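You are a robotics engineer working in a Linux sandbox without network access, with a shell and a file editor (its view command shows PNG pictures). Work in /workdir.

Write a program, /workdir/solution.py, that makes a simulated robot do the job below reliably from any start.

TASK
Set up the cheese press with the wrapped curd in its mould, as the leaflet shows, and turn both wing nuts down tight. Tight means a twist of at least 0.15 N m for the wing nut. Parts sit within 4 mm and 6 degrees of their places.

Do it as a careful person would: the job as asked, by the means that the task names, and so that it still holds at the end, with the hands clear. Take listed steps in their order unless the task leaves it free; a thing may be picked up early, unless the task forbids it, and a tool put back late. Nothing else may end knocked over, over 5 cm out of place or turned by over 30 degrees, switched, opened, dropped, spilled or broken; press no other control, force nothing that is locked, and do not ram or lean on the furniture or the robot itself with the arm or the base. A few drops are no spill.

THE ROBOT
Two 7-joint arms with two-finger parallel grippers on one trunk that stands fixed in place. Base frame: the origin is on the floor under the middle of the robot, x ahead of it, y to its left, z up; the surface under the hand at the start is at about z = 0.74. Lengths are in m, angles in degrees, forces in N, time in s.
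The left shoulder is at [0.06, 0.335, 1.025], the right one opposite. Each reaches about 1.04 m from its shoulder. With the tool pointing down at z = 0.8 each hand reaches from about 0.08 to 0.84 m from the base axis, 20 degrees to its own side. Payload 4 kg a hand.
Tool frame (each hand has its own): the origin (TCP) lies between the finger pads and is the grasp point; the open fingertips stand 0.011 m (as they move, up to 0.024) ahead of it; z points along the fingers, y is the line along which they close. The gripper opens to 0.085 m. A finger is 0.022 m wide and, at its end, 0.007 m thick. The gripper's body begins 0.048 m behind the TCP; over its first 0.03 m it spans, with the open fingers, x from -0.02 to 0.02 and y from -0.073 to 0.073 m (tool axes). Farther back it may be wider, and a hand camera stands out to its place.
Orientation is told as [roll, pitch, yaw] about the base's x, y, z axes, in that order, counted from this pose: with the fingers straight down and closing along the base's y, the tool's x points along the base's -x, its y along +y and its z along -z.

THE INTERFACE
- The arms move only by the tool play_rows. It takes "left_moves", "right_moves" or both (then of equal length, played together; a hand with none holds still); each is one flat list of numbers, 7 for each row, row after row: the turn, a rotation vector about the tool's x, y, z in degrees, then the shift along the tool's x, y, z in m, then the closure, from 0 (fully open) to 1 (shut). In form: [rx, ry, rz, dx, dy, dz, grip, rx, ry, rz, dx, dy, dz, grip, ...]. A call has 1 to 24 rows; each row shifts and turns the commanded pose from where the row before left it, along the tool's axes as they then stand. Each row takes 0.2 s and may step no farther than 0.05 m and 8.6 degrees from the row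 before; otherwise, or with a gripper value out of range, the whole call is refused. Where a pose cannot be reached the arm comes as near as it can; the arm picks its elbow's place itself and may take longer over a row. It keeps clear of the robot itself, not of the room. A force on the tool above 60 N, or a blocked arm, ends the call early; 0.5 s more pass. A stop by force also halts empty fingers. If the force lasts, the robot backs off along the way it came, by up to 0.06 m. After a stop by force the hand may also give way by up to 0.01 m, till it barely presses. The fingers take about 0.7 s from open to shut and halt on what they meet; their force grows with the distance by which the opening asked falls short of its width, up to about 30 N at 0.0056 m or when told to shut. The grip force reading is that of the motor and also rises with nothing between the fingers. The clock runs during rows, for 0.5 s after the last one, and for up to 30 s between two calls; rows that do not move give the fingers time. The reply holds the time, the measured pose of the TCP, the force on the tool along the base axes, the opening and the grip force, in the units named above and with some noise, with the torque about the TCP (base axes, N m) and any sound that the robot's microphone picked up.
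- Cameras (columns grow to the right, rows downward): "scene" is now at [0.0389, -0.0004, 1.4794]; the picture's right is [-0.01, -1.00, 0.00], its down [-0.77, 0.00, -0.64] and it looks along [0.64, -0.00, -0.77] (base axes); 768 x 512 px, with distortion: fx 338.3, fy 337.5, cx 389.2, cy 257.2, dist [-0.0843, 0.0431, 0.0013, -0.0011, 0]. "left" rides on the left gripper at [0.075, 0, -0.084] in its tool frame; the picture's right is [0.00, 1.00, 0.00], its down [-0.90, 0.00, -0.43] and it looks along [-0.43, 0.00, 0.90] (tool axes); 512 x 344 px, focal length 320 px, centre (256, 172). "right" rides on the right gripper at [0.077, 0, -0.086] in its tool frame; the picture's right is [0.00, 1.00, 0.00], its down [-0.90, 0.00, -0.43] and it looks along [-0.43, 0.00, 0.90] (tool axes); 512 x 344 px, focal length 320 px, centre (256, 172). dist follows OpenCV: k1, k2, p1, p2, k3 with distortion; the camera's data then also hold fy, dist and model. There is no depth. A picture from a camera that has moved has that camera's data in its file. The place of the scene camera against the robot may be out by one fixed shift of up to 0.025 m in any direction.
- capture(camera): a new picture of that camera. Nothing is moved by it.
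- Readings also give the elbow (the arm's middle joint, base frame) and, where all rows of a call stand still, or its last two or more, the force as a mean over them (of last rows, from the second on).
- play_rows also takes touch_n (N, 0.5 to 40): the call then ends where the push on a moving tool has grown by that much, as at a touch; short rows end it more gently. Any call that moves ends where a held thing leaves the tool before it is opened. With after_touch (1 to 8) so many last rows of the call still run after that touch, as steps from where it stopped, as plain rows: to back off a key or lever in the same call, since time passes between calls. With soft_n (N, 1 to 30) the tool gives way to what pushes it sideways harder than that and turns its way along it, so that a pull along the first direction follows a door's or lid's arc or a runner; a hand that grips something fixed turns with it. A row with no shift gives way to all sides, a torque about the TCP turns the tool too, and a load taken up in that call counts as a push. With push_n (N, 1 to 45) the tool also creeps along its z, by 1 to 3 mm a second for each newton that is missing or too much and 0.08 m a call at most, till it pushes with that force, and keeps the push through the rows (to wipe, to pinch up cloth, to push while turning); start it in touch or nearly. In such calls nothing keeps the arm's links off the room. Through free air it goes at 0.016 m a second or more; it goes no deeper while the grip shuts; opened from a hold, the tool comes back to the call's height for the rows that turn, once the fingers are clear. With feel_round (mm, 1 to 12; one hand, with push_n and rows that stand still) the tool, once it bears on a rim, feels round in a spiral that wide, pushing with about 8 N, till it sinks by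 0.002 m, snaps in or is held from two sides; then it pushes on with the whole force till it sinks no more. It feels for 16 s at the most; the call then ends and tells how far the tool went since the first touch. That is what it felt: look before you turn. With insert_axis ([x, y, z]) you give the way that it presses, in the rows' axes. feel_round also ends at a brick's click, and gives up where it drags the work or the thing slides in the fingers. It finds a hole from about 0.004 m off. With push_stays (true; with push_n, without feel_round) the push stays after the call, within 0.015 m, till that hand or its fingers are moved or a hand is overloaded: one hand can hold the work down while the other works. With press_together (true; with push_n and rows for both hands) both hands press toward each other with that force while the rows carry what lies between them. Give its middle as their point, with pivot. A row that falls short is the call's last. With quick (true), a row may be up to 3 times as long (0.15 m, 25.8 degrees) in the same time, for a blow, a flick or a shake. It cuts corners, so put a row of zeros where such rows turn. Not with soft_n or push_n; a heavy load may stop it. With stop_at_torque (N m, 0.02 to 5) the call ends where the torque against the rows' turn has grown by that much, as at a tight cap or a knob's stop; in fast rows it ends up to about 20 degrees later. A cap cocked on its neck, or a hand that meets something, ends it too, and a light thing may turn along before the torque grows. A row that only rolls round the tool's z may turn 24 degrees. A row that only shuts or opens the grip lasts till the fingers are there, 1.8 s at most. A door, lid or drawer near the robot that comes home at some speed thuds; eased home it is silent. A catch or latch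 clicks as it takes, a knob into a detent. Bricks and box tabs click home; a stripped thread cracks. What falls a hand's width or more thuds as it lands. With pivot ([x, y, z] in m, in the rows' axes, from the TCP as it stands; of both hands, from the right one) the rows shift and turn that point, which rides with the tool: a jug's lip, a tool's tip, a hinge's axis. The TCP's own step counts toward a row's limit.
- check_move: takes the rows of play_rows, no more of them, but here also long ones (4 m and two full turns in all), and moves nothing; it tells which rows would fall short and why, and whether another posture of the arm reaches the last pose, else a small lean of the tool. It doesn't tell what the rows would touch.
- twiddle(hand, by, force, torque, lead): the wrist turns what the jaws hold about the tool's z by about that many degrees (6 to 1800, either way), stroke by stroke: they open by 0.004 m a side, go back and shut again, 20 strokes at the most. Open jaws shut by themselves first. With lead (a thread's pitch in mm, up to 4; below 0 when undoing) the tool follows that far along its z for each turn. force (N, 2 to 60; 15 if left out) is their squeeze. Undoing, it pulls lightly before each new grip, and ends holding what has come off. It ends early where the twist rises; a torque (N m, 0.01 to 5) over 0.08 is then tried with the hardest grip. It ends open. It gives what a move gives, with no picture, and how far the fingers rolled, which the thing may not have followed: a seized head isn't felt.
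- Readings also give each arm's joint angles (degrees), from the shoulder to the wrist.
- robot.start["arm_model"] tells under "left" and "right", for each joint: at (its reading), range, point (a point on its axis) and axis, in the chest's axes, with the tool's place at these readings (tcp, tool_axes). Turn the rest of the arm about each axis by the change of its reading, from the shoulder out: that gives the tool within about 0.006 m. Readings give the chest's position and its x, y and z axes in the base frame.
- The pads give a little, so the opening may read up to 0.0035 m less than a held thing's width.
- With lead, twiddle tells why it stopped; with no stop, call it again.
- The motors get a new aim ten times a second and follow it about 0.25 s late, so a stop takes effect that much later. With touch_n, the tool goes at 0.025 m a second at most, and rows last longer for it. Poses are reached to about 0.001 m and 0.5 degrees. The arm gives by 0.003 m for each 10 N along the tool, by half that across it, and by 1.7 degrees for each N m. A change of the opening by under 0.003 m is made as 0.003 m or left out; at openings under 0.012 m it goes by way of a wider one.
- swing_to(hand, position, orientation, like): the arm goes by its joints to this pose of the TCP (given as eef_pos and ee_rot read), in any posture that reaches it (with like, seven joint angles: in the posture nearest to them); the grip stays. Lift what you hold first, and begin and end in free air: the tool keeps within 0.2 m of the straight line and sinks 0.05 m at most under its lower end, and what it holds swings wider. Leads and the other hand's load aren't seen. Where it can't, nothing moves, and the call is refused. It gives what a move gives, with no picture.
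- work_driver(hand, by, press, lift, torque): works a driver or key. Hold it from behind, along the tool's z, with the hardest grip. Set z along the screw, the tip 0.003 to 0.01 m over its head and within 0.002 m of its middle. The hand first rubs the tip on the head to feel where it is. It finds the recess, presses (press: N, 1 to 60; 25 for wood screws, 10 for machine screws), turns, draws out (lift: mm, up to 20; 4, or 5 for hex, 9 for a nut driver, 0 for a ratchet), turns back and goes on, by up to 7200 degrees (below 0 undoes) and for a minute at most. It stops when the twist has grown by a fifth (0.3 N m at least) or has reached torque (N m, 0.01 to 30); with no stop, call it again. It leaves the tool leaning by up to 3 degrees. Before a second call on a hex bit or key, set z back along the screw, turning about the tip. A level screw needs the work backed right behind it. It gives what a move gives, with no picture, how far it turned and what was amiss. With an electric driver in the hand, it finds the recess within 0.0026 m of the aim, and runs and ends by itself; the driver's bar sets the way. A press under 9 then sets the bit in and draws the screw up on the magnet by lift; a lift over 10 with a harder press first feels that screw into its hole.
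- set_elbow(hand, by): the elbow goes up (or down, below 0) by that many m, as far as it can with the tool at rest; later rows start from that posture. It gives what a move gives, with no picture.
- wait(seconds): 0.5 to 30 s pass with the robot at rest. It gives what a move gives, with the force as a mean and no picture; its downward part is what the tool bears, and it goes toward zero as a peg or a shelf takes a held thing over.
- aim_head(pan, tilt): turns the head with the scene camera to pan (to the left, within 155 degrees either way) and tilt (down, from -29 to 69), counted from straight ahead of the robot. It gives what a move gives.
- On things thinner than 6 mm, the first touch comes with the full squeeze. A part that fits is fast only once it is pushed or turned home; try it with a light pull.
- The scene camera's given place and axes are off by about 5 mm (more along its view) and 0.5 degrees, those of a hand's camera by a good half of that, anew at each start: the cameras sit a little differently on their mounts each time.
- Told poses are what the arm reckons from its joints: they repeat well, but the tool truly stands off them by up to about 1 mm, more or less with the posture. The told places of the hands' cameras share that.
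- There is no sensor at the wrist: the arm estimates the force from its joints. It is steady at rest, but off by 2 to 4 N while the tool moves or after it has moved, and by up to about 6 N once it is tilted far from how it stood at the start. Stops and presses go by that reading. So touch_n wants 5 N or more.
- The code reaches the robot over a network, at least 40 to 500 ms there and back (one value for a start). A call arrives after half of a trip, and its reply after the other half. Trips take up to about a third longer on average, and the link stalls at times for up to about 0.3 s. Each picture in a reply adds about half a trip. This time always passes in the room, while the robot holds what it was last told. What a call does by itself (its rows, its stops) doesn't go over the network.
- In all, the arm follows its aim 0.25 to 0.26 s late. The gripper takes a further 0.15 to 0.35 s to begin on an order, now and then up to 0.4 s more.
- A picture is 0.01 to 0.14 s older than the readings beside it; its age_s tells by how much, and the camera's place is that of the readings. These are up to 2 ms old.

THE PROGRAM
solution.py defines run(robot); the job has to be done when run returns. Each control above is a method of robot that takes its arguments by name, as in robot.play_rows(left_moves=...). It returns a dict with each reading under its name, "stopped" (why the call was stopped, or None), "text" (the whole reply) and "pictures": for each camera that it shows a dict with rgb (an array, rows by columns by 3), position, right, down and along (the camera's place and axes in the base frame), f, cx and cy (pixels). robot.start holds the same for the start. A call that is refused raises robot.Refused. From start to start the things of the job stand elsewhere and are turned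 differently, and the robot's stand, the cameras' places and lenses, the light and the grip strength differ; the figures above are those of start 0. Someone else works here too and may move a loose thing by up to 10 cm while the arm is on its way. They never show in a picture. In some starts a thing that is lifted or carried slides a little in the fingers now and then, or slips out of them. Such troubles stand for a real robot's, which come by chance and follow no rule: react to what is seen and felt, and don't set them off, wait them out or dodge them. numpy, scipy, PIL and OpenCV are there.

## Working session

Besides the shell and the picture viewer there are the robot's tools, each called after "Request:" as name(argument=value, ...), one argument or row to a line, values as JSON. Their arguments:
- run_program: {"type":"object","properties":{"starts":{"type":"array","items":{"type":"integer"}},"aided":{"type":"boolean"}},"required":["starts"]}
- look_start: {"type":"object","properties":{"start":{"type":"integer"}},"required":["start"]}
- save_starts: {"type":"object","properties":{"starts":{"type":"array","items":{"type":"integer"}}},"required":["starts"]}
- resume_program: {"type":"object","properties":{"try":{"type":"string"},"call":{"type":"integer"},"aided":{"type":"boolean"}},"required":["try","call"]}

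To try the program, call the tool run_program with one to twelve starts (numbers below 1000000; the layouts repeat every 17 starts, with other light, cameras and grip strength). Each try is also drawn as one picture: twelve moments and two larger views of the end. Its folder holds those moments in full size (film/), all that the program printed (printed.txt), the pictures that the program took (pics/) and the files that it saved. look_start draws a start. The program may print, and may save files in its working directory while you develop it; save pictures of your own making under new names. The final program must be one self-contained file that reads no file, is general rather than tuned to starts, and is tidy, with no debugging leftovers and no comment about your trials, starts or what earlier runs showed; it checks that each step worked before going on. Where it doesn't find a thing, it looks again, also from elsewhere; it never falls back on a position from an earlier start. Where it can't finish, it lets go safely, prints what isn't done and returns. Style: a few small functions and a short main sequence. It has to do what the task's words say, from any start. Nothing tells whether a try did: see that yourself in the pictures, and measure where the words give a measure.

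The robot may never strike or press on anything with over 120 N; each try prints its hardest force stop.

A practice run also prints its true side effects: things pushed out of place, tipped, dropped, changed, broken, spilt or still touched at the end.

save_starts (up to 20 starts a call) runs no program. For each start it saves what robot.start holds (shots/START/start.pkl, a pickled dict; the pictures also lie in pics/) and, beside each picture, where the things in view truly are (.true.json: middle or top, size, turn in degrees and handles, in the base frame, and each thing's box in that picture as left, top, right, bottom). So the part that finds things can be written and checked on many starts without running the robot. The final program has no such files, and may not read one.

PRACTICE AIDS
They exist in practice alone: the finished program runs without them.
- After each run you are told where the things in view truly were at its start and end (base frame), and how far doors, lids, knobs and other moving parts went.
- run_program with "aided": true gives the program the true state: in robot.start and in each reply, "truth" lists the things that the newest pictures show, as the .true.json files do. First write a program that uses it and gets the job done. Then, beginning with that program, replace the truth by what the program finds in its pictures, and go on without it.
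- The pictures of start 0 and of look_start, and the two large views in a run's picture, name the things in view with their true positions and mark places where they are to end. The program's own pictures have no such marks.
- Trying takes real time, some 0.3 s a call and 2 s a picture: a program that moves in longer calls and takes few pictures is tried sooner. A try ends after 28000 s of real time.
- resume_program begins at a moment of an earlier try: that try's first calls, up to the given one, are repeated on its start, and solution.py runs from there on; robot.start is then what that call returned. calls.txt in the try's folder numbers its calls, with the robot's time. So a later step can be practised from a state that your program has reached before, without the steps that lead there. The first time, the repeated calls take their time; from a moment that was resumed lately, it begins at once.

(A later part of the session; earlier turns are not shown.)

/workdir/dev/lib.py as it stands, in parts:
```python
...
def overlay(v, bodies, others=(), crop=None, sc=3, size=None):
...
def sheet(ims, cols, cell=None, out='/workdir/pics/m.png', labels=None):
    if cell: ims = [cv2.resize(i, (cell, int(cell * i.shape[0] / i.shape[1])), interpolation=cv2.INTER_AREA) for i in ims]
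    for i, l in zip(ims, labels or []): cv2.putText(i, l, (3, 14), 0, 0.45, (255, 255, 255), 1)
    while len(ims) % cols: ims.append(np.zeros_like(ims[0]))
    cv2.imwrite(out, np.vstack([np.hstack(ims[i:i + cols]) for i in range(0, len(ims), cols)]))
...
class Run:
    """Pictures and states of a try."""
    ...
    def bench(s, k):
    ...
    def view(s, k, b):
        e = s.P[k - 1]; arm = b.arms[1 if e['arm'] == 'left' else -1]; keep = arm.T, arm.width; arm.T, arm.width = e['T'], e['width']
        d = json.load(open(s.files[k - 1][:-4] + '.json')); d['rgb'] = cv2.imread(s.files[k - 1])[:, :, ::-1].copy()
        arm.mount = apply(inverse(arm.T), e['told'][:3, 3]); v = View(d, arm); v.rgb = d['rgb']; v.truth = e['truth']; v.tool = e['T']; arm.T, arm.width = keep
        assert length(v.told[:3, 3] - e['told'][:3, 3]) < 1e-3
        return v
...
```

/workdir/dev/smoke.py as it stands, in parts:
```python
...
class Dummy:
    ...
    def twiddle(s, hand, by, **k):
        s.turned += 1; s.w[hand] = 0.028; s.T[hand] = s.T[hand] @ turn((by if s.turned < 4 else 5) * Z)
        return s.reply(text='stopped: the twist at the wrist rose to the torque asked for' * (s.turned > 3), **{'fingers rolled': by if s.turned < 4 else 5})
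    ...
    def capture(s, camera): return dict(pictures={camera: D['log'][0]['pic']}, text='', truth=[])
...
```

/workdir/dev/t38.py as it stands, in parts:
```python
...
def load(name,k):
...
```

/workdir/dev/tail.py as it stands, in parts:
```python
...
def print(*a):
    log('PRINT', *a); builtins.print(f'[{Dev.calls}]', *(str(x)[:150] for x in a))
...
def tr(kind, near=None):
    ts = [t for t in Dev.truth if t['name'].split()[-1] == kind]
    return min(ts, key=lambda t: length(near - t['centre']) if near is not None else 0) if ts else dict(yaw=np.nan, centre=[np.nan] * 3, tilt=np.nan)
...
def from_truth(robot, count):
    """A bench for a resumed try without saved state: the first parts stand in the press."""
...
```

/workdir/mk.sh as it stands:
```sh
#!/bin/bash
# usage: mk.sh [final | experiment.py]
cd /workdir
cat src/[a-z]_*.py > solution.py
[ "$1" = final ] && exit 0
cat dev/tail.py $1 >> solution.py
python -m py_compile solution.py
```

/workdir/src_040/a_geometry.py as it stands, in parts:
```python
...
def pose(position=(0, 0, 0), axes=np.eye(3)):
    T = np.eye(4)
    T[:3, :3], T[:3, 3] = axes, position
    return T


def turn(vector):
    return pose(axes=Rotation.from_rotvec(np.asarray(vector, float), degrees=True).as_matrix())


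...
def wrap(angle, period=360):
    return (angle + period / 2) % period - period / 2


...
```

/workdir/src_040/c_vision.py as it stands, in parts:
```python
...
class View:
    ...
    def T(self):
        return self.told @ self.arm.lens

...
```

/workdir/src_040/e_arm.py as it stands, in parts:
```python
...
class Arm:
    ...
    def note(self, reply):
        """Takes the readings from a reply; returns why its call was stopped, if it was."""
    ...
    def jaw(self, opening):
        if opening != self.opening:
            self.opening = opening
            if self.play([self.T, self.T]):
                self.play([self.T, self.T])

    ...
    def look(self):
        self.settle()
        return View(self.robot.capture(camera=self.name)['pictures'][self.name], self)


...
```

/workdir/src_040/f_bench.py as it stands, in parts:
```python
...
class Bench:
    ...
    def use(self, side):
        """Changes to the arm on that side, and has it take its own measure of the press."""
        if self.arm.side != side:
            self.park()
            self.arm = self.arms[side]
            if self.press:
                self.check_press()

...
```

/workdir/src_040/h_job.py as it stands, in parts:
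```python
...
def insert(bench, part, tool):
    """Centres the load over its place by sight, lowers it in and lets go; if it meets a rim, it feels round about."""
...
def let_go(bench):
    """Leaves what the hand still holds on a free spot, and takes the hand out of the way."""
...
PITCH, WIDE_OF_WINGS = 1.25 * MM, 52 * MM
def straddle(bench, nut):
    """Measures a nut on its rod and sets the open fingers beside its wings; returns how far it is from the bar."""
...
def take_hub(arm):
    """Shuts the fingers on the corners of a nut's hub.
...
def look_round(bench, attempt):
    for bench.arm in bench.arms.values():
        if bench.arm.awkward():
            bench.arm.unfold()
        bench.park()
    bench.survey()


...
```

View /workdir/runs/040_start132/film.png

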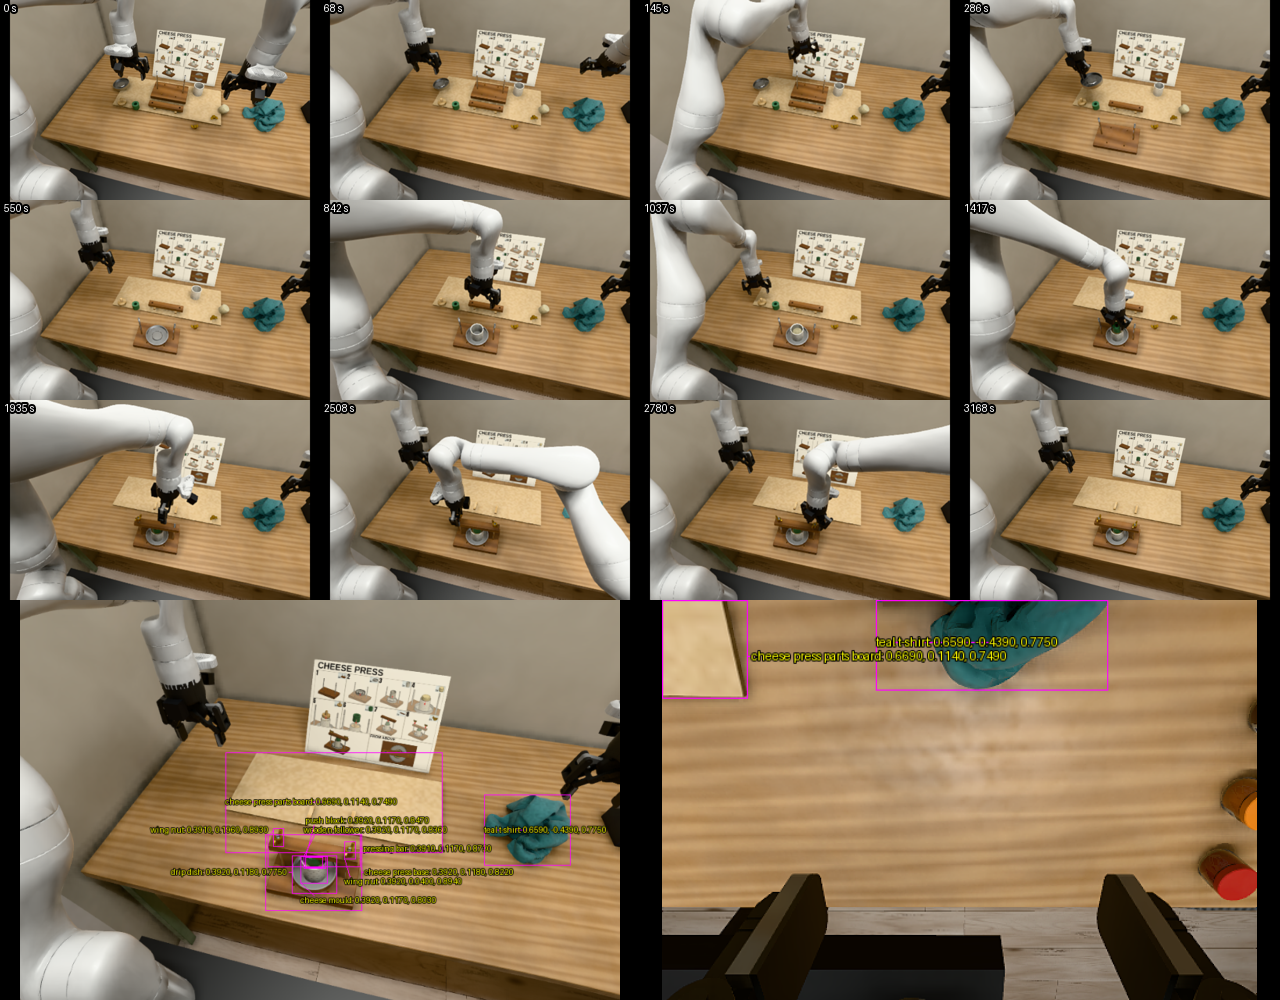

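```bash
cd /workdir; cat > dev/exp5.py <<'E'


# does a set torque still turn a nut of a finished press?
def experiment(robot):
    b = from_truth(robot, 9)
    robot.capture(camera='scene')
    for nut in b.nuts:
        t = tr('nut', nut.centre)
        if not np.isnan(t['yaw']): nut.T = pose(nut.T[:3, 3]) @ turn(t['yaw'] * Z)
    look_round(b, 0)
    b.use(-1 if b.base.T[1, 3] > 0 else 1); arm = b.arm
    def angles(nut):
        arm.look(); n, a = tr('nut', nut.centre)['yaw'], tr('base')['yaw']; return n, a
    for torque in (0.15, 0.22):
        for i, nut in enumerate(b.nuts):
            straddle(b, nut); n0, a0 = angles(nut)
            take_hub(arm)
            r = robot.twiddle(hand=arm.name, by=45, force=30, lead=1.25, torque=torque); arm.note(r)
            rolled = [l for l in r['text'].split('\n') if 'rolled' in l]
            arm.opening = arm.width; arm.jaw(WIDE_OF_WINGS); n1, a1 = angles(nut)
            print(f'T{torque} nut{i} nut turned {wrap(n0 - n1):.0f} base {wrap(a0 - a1):.0f}', rolled, str(r['stopped'])[:60])
    let_go(b)
E
./mk.sh dev/exp5.py
```

```text
(no output)
```

Request:
resume_program(
  try="040_start126",
  call=1290,
  aided=true,
)

```text
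start 126: the program ran to its end; ended at 1844 s after 123 calls; force stops 0; side effects: none; picture: runs/041_start126/film.png
truly, at the start (base frame, m): cheese press base middle [0.656, -0.022, 0.83], turned 172.0 degrees; drip dish middle [0.65, 0.233, 0.758], turned -94.0 degrees; cheese mould middle [0.662, 0.099, 0.782], turned 98.0 degrees; wrapped curd middle [0.653, -0.294, 0.769], turned -27.0 degrees; wooden follower middle [0.543, 0.275, 0.769], turned -94.0 degrees; push block middle [0.472, 0.275, 0.763], turned 104.0 degrees; pressing bar middle [0.509, 0.017, 0.768], turned -94.0 degrees; wing nut middle [0.47, -0.116, 0.758], turned -81.0 degrees; wing nut middle [0.494, -0.289, 0.758], turned -120.0 degrees; cheese press parts board middle [0.594, 0.011, 0.749], turned -94.0 degrees; teal t-shirt middle [0.608, -0.539, 0.775], its own corners (two of the hem, then the upper outer ends) [[0.633, -0.599, 0.741], [0.586, -0.549, 0.741], [0.619, -0.433, 0.741], [0.648, -0.515, 0.741]], the middle of its top edge [0.63, -0.523, 0.817], 17% lying open
truly, at the end (base frame, m): cheese press base middle [0.303, 0.032, 0.822], turned 73.0 degrees; drip dish middle [0.304, 0.033, 0.775], turned 144.0 degrees; cheese mould middle [0.303, 0.033, 0.803], turned 81.0 degrees; wooden follower middle [0.303, 0.032, 0.836], turned -95.0 degrees; push block middle [0.303, 0.031, 0.847], turned -17.0 degrees; pressing bar middle [0.304, 0.031, 0.873], turned -107.0 degrees; wing nut middle [0.326, 0.107, 0.895], turned -80.0 degrees; wing nut middle [0.28, -0.042, 0.892], turned -54.0 degrees; cheese press parts board middle [0.594, 0.011, 0.749], turned -94.0 degrees
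~~~~~~~~~~~~~~~^^^^^
  File "solution.py", line 1562, in experiment
    look_round(b, 0)
    ~~~~~~~~~~^^^^^^
  File "solution.py", line 1353, in look_round
    bench.survey()
    ~~~~~~~~~~~~^^
  File "solution.py", line 925, in survey
    self.check_press()
    ~~~~~~~~~~~~~~~~^^
  File "solution.py", line 1480, in g
    t = time.process_time(); r = f(*a, **k); after(r, time.process_time() - t, *a, **k); return r
                                 ~^^^^^^^^^
  File "solution.py", line 1008, in check_press
    raise Trouble('the press was not found')
<run_path>.Trouble: the press was not found
```

```bash
cd /workdir; cp final_040.py solution.py; cut -c1-260 runs/041_start126/log.txt | head -40
```

```text
[31 1682s p6]   fit 0.82 n0 v6  lens left [ 2.7  1.8 -4. ] [ 0.08 -0.21 -0.36]
[60 1707s p12]   fit 0.40 n0 v6  lens right [ 0.8  1.8 -3.1] [0.27 0.01 0.13]
[63 1712s p12] search 0.39 n0 27s board [0.5929 0.01   0.739 ] tilt 0.0 yaw 85.9 ERR [-1.1 -1.  -0.5] foot -1.0 true tilt 0 yaw -94.0
[63 1712s p12]   fit 0.55 n1 v12 board [0.5931 0.0101 0.7387] tilt 0.0 yaw 85.9 ERR [-0.9 -0.9 -0.8] foot -1.3 true tilt 0 yaw -94.0 lens right [ 0.1  1.7 -3. ] [0.22 0.46 0.27] lens left [ 2.7  1.9 -4. ] [ 0.14 -0.2  -0.33]
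[79 1758s p16]   fit 0.46 n9 v4 base [0.3039 0.0318 0.7504] tilt 0.0 yaw 73.0 ERR [ 0.9 -0.2 10.6] foot 10.4 true tilt 0 yaw 73.0
[79 1758s p16]   fit 0.56 n1 v4 base [0.303  0.0325 0.7486] tilt 0.0 yaw 73.0 ERR [0.  0.5 8.8] foot 8.6 true tilt 0 yaw 73.0 lens right [ 0.6  2.6 -3.4] [0.59 0.09 0.04]
[92 1776s p19] search 0.50 n14 35s base [0.3049 0.0302 0.7488] tilt 1.2 yaw 72.9 ERR [ 2. -0.  9.] foot 6.8 true tilt 0 yaw 73.0
[92 1776s p19] search 0.50 n11 36s base [0.3049 0.0302 0.7488] tilt 1.2 yaw 72.9 ERR [ 2. -0.  9.] foot 6.8 true tilt 0 yaw 73.0
[110 1826s p23]   fit 0.30 n9 v4 base [0.3065 0.0308 0.7415] tilt 0.0 yaw 73.0 ERR [ 3.5 -1.2  1.7] foot 1.5 true tilt 0 yaw 73.0
[123 1844s p26] search 0.41 n14 39s base [0.3054 0.0311 0.7441] tilt 0.0 yaw 72.9 ERR [ 2.4 -0.9  4.3] foot 4.1 true tilt 0 yaw 73.0
[123 1844s p26] search 0.41 n11 39s base [0.3054 0.0311 0.7441] tilt 0.0 yaw 72.9 ERR [ 2.4 -0.9  4.3] foot 4.1 true tilt 0 yaw 73.0
[123 1844s p26] Traceback (most recent call last):
  File "solution.py", line 1536, in run
    try: G.get('experiment', _run)(spy)
         ~~~~~~~~~~~~~~~~~~~~~~~~~^^^^^
  File "solution.py", line 1562, in experiment
    look_round(b, 0)
    ~~~~~~~~~~^^^^^^
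  File "solution.py", line 1353, in look_round
    bench.survey()
    ~~~~~~~~~~~~^^
  File "solution.py", line 925, in survey
    self.check_press()
    ~~~~~~~~~~~~~~~~^^
  File "solution.py", line 1480, in g
    t = time.process_time(); r = f(*a, **k); after(r, time.process_time() - t, *a, **k); return r
                                 ~^^^^^^^^^
  File "solution.py", line 1008, in check_press
    raise Trouble('the press was not found')
<run_path>.Trouble: the press was not found

[123 1844s p26] END elbow 0.3381 real 2220 cpu 183
```

```bash
cd /workdir; cat src/c_vision.py; ls runs/041_start126/pics | head -30; head -12 runs/041_start126/calls.txt; cat dev/lib.py
```

```text
# ---------------------------------------------------------------- seeing

def slopes(image):
    return [cv2.Sobel(image, -1, *order, scale=1 / 8) for order in ((1, 0), (0, 1))]


class View:
    """A hand camera's picture, ready for fitting."""

    def __init__(self, picture, arm):
        self.arm, self.f, self.middle = arm, picture['f'], np.array([picture['cx'], picture['cy']]) - 0.5
        self.told = pose(apply(arm.T, arm.mount), np.transpose([picture[k] for k in ('right', 'down', 'along')]))
        self.pads, self.links = Body(pads(arm.width), 2, arm.T), Body(links(arm.width), 10, arm.T)
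        red, green, blue = cv2.split(cv2.GaussianBlur(np.float32(picture['rgb']), (0, 0), 0.8) + 6)
        self.level = (red + green) / 2
        self.image = cv2.merge([self.level, 2 * (red - green), 2 * (green - blue)])
        self.slopes = slopes(self.image)
        self.faint = 0.01 + np.median(np.hypot(*map(length, self.slopes)) / self.level)
        self.hue = np.log(cv2.merge([red / green, green / blue]))
        self.wood = np.median(self.hue[self.level > 0.5 * np.median(self.level)], 0)

    @property
    def T(self):
        return self.told @ self.arm.lens

    def project(self, points):
        local = apply(inverse(self.T), points)
        return self.middle + self.f * local[..., :2] / np.maximum(local[..., 2:], 0.01)

    def ground(self, pixels, z):
        """Where the pixels' rays meet a level."""
        rays = np.c_[(pixels - self.middle) / self.f, np.ones(len(pixels))] @ self.T[:3, :3].T
        return self.T[:3, 3] + rays * (z - self.T[2, 3]) / rays[:, 2:]

    def shows(self, points, bodies=()):
        """Which of the points lie in the picture with nothing in front of them."""
        eye = self.T[:3, 3]
        seen = (np.abs(self.project(points) - self.middle) < self.middle - 3).all(1)
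        for body in {self.pads, self.links, *bodies}:
            seen[seen] = ~body.hides(points[seen], eye, (0.15 if body in bodies else -0.8) * MM)
        return seen

    def read(self, image, pixels):
        return cv2.remap(image, np.float32(pixels), None, cv2.INTER_CUBIC, borderMode=cv2.BORDER_REPLICATE)

    def edge_marks(self, body, others, offsets):
        """Looks across each visible edge point of the body for edges in the picture.

        Returns the points, how each moves its edge in the picture, and the edges found at the offsets."""
        points, directions = body.edges(self.T[:3, 3])
        seen = self.shows(points, [body, *others])
        points, directions = points[seen], directions[seen]
        pixels = self.project(points)
        along = self.project(points + 1e-4 * directions) - pixels
        across = unit(along)[:, ::-1] * (1, -1)
        rates = np.stack([((self.project(points + 1e-4 * e) - pixels) * across).sum(1) for e in (X, Y, Z)], 1) / 1e-4
        keep = length(along) > 0.35e-4 * length(rates)
        points, pixels, across, rates = points[keep], pixels[keep], across[keep], rates[keep]
        if not keep.any():
            return points, rates, np.zeros((0, len(offsets)), np.float32)
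        pixels = pixels[:, None] + offsets[:, None] * across[:, None]
        dx, dy, level = (self.read(image, pixels) for image in (*self.slopes, self.level))
        nx, ny = np.float32(across.T[:, :, None, None])
        rise, slant = length(dx * nx + dy * ny), length(dx * ny - dy * nx)
        peak = np.pad((rise[:, 1:-1] > rise[:, :-2]) & (rise[:, 1:-1] >= rise[:, 2:]), ((0, 0), (1, 1)))
        strength = (np.maximum(rise - 1.5 * slant, 0) / level) ** 2
        return points, rates, peak * strength / (strength + self.faint ** 2)


def freedom(shift, spin, axes=np.eye(3)):
    """The motions a fit may make: columns of one standard deviation, from millimetres and degrees."""
    spread = np.r_[MM * np.broadcast_to(shift, 3), np.broadcast_to(spin, 3)]
    return (np.kron(np.eye(2), axes) * spread)[:, spread > 0]


def twist_rates(points, rates, origin):
    return np.hstack([rates, np.radians(np.cross(points - origin, rates))])


def best_motion(rates, marks, offsets, start, scale, blur, search):
    """The motion that lays the model's edges on the marks: a random search, then weighted least squares."""
    motion = np.zeros(rates.shape[1])
    if search:
        table = cv2.GaussianBlur(marks, (0, 1), 2 * blur) * 5 * blur
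        table = np.minimum(table, 1)
        random, rows = np.random.default_rng(0), np.arange(len(rates))[::1 + len(rates) // 400]
        for spread in scale * np.array([1, 0.4, 0.15]):
            candidates = motion + spread * random.normal(size=(1200, len(motion))) * (np.arange(1200) > 0)[:, None]
            cells = np.rint(2 * (candidates @ rates[rows].T - offsets[0])).astype(int).clip(0, len(offsets) - 1)
            motion = candidates[np.argmax(table[rows, cells].mean(1) - 0.004 * ((candidates + start) ** 2).sum(1))]
    for width in blur * np.linspace(1.2, 0.8, 8):
        pull = marks * np.exp(-0.5 * ((offsets - (rates @ motion)[:, None]) / width) ** 2)
        weight = 0.2 / blur ** 2 * pull.sum(1) / (pull.sum(1) + 0.3)
        wanted = pull @ offsets / (pull.sum(1) + 1e-9)
        motion = np.linalg.solve(rates.T * weight @ rates + np.eye(len(motion)), rates.T @ (weight * wanted) - start)
    return motion


def fit(bodies, views, motions, scene=(), arms=()):
    """Moves the bodies as one till their edges match the views, and adjusts the cameras of the arms named."""
    lens_motions, lead = freedom([3, 3, 6], 0.4), [*bodies, views[0].pads][0]
    total = np.zeros(motions.shape[1] + 6 * len(arms))
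    targets = [*itertools.product(views, bodies), *((view, view.pads) for view in views if view.arm in arms)]
    stray = np.abs(motions[:3]).max(initial=3 * MM * len(arms)) + np.radians(motions[3:].max(initial=0)) * lead.radius
    reach = stray * max(view.f / length(view.T[:3, 3] - lead.centre) for view in views)
    for scale in (1, 0.4, 0.15, 0.05):
        count = int(4 * reach * scale + 8)
        offsets = np.arange(-count, count + 1, dtype=np.float32) / 2
        rates, marks, centre = [], [], lead.centre
        for view, target in targets:
            points, rate, mark = view.edge_marks(target, scene, offsets)
            own = twist_rates(points, rate, centre) @ motions * (target in bodies)
            lens = -twist_rates(points, rate, view.T[:3, 3]) @ np.kron(np.eye(2), view.T[:3, :3]) @ lens_motions
            rates.append(np.hstack([own] + [lens * (arm is view.arm) for arm in arms]))
            marks.append(mark)
        rates, marks = np.vstack(rates), np.vstack(marks)
        if len(marks) < 20:
            return 0.0
        motion = best_motion(rates, marks, offsets, total, scale, max(0.9, reach * scale / 8), scale > 0.1)
        total += motion
        twist = motions @ motion[:motions.shape[1]]
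        for body in bodies:
            body.T = pose(centre + twist[:3]) @ turn(twist[3:]) @ pose(-centre) @ body.T
        for arm, change in zip(arms, motion[motions.shape[1]:].reshape(-1, 6) @ lens_motions.T):
            arm.lens = arm.lens @ pose(change[:3]) @ turn(change[3:])
    return match(targets, scene)


def best_fit(part, views, candidates, scene):
    """Fits a part from each candidate (a pose, its motions, a handicap); keeps the best and returns its match."""
    results = []
    for part.T, motions, handicap in candidates:
        results.append((fit([part], views, motions, scene) - handicap, part.T))
    quality, part.T = max(results, key=lambda result: result[0])
    return quality


def support(targets, scene):
    """How well each visible edge point is borne out, over pairs of a view and a body, and which way it faces."""
    offsets = np.arange(-4, 5, dtype=np.float32) / 2
    _, rates, marks = map(np.vstack, zip(*(view.edge_marks(body, scene, offsets) for view, body in targets)))
    return (marks * np.exp(-0.5 * (offsets / 1.2) ** 2)).max(1), unit(rates[:, :2])


def match(targets, scene):
    """The share of the visible edges that is borne out."""
    borne, _ = support(targets, scene)
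    return float(borne.sum() / (len(borne) + 10))


1356_left.json
1356_left.png
1357_right.json
1357_right.png
1358_scene.json
1358_scene.png
1359_scene.json
1359_scene.png
1363_left.json
1363_left.png
1368_left.json
1368_left.png
1373_left.json
1373_left.png
1377_left.json
1377_left.png
1382_left.json
1382_left.png
1386_left.json
1386_left.png
1395_right.json
1395_right.png
1399_right.json
1399_right.png
1403_right.json
1403_right.png
1407_right.json
1407_right.png
1411_right.json
1411_right.png
1 0.1 s check_move
2 5.3 s play_rows
3 5.4 s check_move
4 6.4 s play_rows
5 7.4 s play_rows
6 8.4 s play_rows
7 9.4 s play_rows
8 10.4 s play_rows
9 11.4 s play_rows
10 12.4 s play_rows
11 13.4 s play_rows
12 14.4 s play_rows
import json, pickle, sys, time, glob, os, types
SRC = ''.join(open(f).read() for f in sorted(glob.glob('/workdir/src/[a-h]_*.py')))
exec(compile(SRC, 'src', 'exec'))
np.set_printoptions(precision=4, suppress=True, linewidth=200)
def fake(name='right'): return types.SimpleNamespace(name=name, lens=np.eye(4), wood=np.zeros(2), T=np.eye(4), width=0.085, mount=None)
def cam_in_tool(x=0.077, z=-0.086):
    s = np.radians(25.5); return pose([x, 0, z], np.transpose([[0, 1, 0], [-np.cos(s), 0, -np.sin(s)], [-np.sin(s), 0, np.cos(s)]]))
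def mkview(pic, arm, T=None, w=0.085):
    told = pose(pic['position'], np.transpose([pic[k] for k in ('right', 'down', 'along')]))
    arm.T = told @ inverse(pickle.load(open('/workdir/data/mount0.pkl','rb'))[arm.name]) if T is None else T; arm.width = w
    arm.mount = apply(inverse(arm.T), pic['position']); v = View(pic, arm); v.rgb = pic['rgb']; return v
def loadview(path, arm, w=0.085):
    d = json.load(open(path + '.json')); d['rgb'] = cv2.imread(path + '.png')[:, :, ::-1].copy()
    v = mkview(d, arm, w=w); v.name = os.path.basename(path); return v
def overlay(v, bodies, others=(), crop=None, sc=3, size=None):
    im = cv2.resize(v.rgb[:, :, ::-1], None, fx=sc, fy=sc, interpolation=cv2.INTER_CUBIC)
    for b in bodies:
        offs = np.arange(-4, 5, dtype=np.float32) / 2
        P, _, m = v.edge_marks(b, [o for o in [*others, *bodies] if o is not b], offs)
        s = (m * np.exp(-0.5 * (offs / 1.2) ** 2)).max(1) if len(m) else []
        for p, k in zip(v.project(P), s): cv2.circle(im, tuple(int(x) for x in np.rint(((p + 0.5) * sc - 0.5) * 4)), 4, (255, 255, 0) if k > 0.4 else (0, 0, 255), -1, cv2.LINE_AA, 2)
    if crop is not None:
        c = v.project(crop.centre); r = size or 1.15 * crop.radius * v.f / length(v.T[:3, 3] - crop.centre)
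        M = np.float32([[1, 0, (r - c[0]) * sc], [0, 1, (r - c[1]) * sc]]); im = cv2.warpAffine(im, M, (int(2 * r * sc),) * 2)
    return im
def sheet(ims, cols, cell=None, out='/workdir/pics/m.png', labels=None):
    if cell: ims = [cv2.resize(i, (cell, int(cell * i.shape[0] / i.shape[1])), interpolation=cv2.INTER_AREA) for i in ims]
    for i, l in zip(ims, labels or []): cv2.putText(i, l, (3, 14), 0, 0.45, (255, 255, 255), 1)
    while len(ims) % cols: ims.append(np.zeros_like(ims[0]))
    cv2.imwrite(out, np.vstack([np.hstack(ims[i:i + cols]) for i in range(0, len(ims), cols)]))
def survey_data(i):
    D = pickle.load(open(f'/workdir/data/survey_{i}.pkl', 'rb')); arms = {n: fake(n) for n in ('left', 'right')}
    views = [mkview(e['pic'], arms[e['arm']], pose(e['p'], e['R']), e['w']) for e in D['log']]
    T = []
    for e in D['log']:
        for t in e['truth']:
            if not any(t['name'] == u['name'] and length(np.subtract(t['centre'], u['centre'])) < 0.005 for u in T): T.append(t)
    for t in T: t['kind'] = t['name'].split()[-1]
    return arms, views, T, D['start']
class Group:
    def __init__(s, bodies): s.bodies = bodies; s.T = np.eye(4); s.centre = np.mean([b.centre for b in bodies], 0); s.radius = 0.1
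    def edges(s, eye):
        E = [b.edges(eye) for b in s.bodies]; return np.vstack([e[0] for e in E]), np.vstack([e[1] for e in E])
    def hides(s, p, eye, skin): return np.any([b.hides(p, eye, skin) for b in s.bodies], 0)
def true_body(t, step=3):
    return Body(SOLIDS[t['kind']], step, pose([*t['centre'][:2], t['foot_top_z'][0]]) @ turn(t['yaw'] * Z))
def nopads(views):
    for v in views: v.pads.edges = lambda eye: (np.zeros((1,3)), np.array([X]))
def survey_cal(i, which=None):
    arms, views, T, s = survey_data(i); LL = pickle.load(open('/workdir/data/lenses.pkl', 'rb'))
    for n, a in arms.items(): a.lens = LL[(i, n, which) if which else (i, n)]
    return arms, views, T, s
def nut_pose(t, roll=0):
    return pose(t['centre']) @ turn(t['yaw'] * Z) @ turn(t['tilt'] * X) @ turn(roll * Z) @ pose([0, 0, -0.0115])
def with_pics(start): return {'pictures': {n: dict(position=np.add(start[n + '_eef_pos'], [-0.076, 0, 0.085])) for n in ('left', 'right')}, **start}
class Run:
    """Pictures and states of a try."""
    def __init__(s, name):
        s.dir = f'/workdir/runs/{name}'; s.D = pickle.load(open(s.dir + '/dev.pkl', 'rb')); s.P = s.D['pics']
        s.files = [f for f in sorted(glob.glob(s.dir + '/pics/*.png'), key=lambda f: int(os.path.basename(f).split('_')[0])) if not os.path.basename(f).startswith('000')]
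    def bench(s, k):
        b = Bench(types.SimpleNamespace(start=with_pics(s.D['start']), Refused=KeyError)); S = s.P[k - 1]['state']
        for p, T in zip(b.scene, S['poses']): p.T = T if p is not b.scene[1] else p.T
        for sd, a in b.arms.items(): a.mount = S.get('mount', {}).get(sd, np.array([0.076, 0, -0.085]))
        b.arms[1].wall = S.get('wall', 0.54)
        for p, o in zip(b.parts, S['offsets']): p.offset = o
        for sd, a in b.arms.items(): a.lens, a.opening, a.wood = S['lens'][sd], S['opening'][sd], S.get('wood', {}).get(sd, a.wood)
        b.press, b.arm = [b.parts[i] for i in S['press']], b.arms[S['side']]; b.arm.T = s.P[k - 1]['T']; b.arm.width = s.P[k - 1]['width']
        return b
    def view(s, k, b):
        e = s.P[k - 1]; arm = b.arms[1 if e['arm'] == 'left' else -1]; keep = arm.T, arm.width; arm.T, arm.width = e['T'], e['width']
        d = json.load(open(s.files[k - 1][:-4] + '.json')); d['rgb'] = cv2.imread(s.files[k - 1])[:, :, ::-1].copy()
        arm.mount = apply(inverse(arm.T), e['told'][:3, 3]); v = View(d, arm); v.rgb = d['rgb']; v.truth = e['truth']; v.tool = e['T']; arm.T, arm.width = keep
        assert length(v.told[:3, 3] - e['told'][:3, 3]) < 1e-3
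        return v
    def truth(s, k, part):
        return min([t for t in s.P[k - 1]['truth'] if t['name'].split()[-1] == part.kind], key=lambda t: length(part.centre - t['centre']))
from scipy.spatial import cKDTree
OFFS = np.arange(-8, 9, dtype=np.float32) / 2
def measure(view, body, others=(), width=1.0):
    P, rate, mark = view.edge_marks(body, others, OFFS)
    pull = mark * np.exp(-0.5 * (OFFS / width) ** 2)
    return P, rate, pull.sum(1) / (pull.sum(1) + 0.3), pull @ OFFS / (pull.sum(1) + 1e-9)
def param_rates(view, build, p, T, step, P, rate):
    J = []
    for k in range(len(p)):
        q = np.array(p, float); q[k] += 1e-3
        E = Body(build(q), step, T).edges(view.T[:3, 3])[0]
        d, i = cKDTree(E).query(P); J.append(np.where(d < 2e-5, ((E[i] - P) * rate).sum(1) / 1e-3, 0))
    return np.transpose(J)
def schur(Jg, Jl, w, r):
    A = Jl.T * w @ Jl + np.eye(Jl.shape[1]); B = Jl.T * w @ Jg
    return Jg.T * w @ Jg - B.T @ np.linalg.solve(A, B), Jg.T @ (w * r) - B.T @ np.linalg.solve(A, Jl.T @ (w * r))
def refit_dims(build, p, groups, step=1, rounds=(2, 1.5, 1.2, 1, 1, 0.8, 0.8, 0.8)):
    p = np.array(p, float); M = freedom(1.5, 3)
    for width in rounds:
        H, g, qs = np.eye(len(p)) * 2, np.zeros(len(p)), []
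        for G in groups:
            body = Body(build(p), step, G['T']); qs.append(fit([body], G['views'], freedom(0.7, 2))); G['T'] = body.T
            Jg, Jl, W, Rr = [], [], [], []
            for v in G['views']:
                P, rate, w, r = measure(v, body, (), width)
                Jg.append(param_rates(v, build, p, body.T, step, P, rate)); Jl.append(twist_rates(P, rate, body.centre) @ M); W.append(w); Rr.append(r)
            h, gg = schur(np.vstack(Jg), np.vstack(Jl), np.concatenate(W), np.concatenate(Rr)); H += h; g += gg
        p += 1.5 * np.linalg.solve(H, g); print(np.round(p, 2), np.round(qs, 2), flush=True)
    return p
```

```bash
cd /workdir; python - <<'E'
import pickle, json, numpy as np
np.set_printoptions(precision=4, suppress=True)
D=pickle.load(open('runs/041_start126/dev.pkl','rb'))
print('mount used in harness', D['pics'][-1]['state']['mount'])
print('resumed reading', D['start']['right_eef_pos'], D['start']['right_ee_rot'])
print('fresh capture at', json.load(open('runs/041_start126/pics/1357_right.json'))['position'])
D=pickle.load(open('runs/039_start114/dev.pkl','rb'))
print('mount in 039', D['pics'][-1]['state']['mount'])
E
python - <<'E'
import json,glob
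d=json.load(open(sorted(glob.glob('/workdir/runs/040_start126/pics/000*right*.json'))[0])); print(d)
E
```

```text
mount used in harness {-1: array([ 0.0768, -0.0012, -0.0866]), 1: array([ 0.0761, -0.0006, -0.0862])}
resumed reading [0.5206, -0.3992, 1.0289] [-0.3, -0.1, -179.9]
fresh capture at [0.5975, -0.3983, 1.1154]
mount in 039 {-1: array([ 0.0776,  0.0003, -0.0862]), 1: array([ 0.0758,  0.0001, -0.0864])}
{'position': [0.4093, -0.245, 1.1457], 'right': [0.0003, 1.0, 0.0008], 'down': [0.903, -0.0007, 0.4296], 'along': [0.4296, 0.0006, -0.903], 'f': 320.5, 'cx': 256.0, 'cy': 172.0, 'age_s': 0.129}
```

```bash
cd /workdir; export OMP_NUM_THREADS=1 OPENBLAS_NUM_THREADS=1; python - <<'E'
import sys; sys.path.insert(0,'dev')
from lib import *
R=Run('041_start126'); R.files=R.files[4:]
print(len(R.files), len(R.P), [os.path.basename(f) for f in R.files[:16]])
ims=[]
for k in (2,8,10,13,14,15):
    b=R.bench(min(k+4,len(R.P))); v=R.view(k,b)
    print(k, R.P[k-1]['arm'], R.P[k-1]['width'], v.f, v.faint)
    ims.append(overlay(v,[v.pads]+([b.base] if k>12 else []),sc=2))
sheet(ims,2,cell=800)
E
```

```text
26 26 ['1363_left.png', '1368_left.png', '1373_left.png', '1377_left.png', '1382_left.png', '1386_left.png', '1395_right.png', '1399_right.png', '1403_right.png', '1407_right.png', '1411_right.png', '1415_right.png', '1422_right.png', '1426_right.png', '1431_right.png', '1435_right.png']
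2 left 0.0851 320.5 0.030241737
8 right 0.0848 320.5 0.023716066
10 right 0.0848 320.5 0.01954376
13 right 0.0848 320.5 0.03108194
14 right 0.0848 320.5 0.02941284
15 right 0.0848 320.5 0.026790075
```

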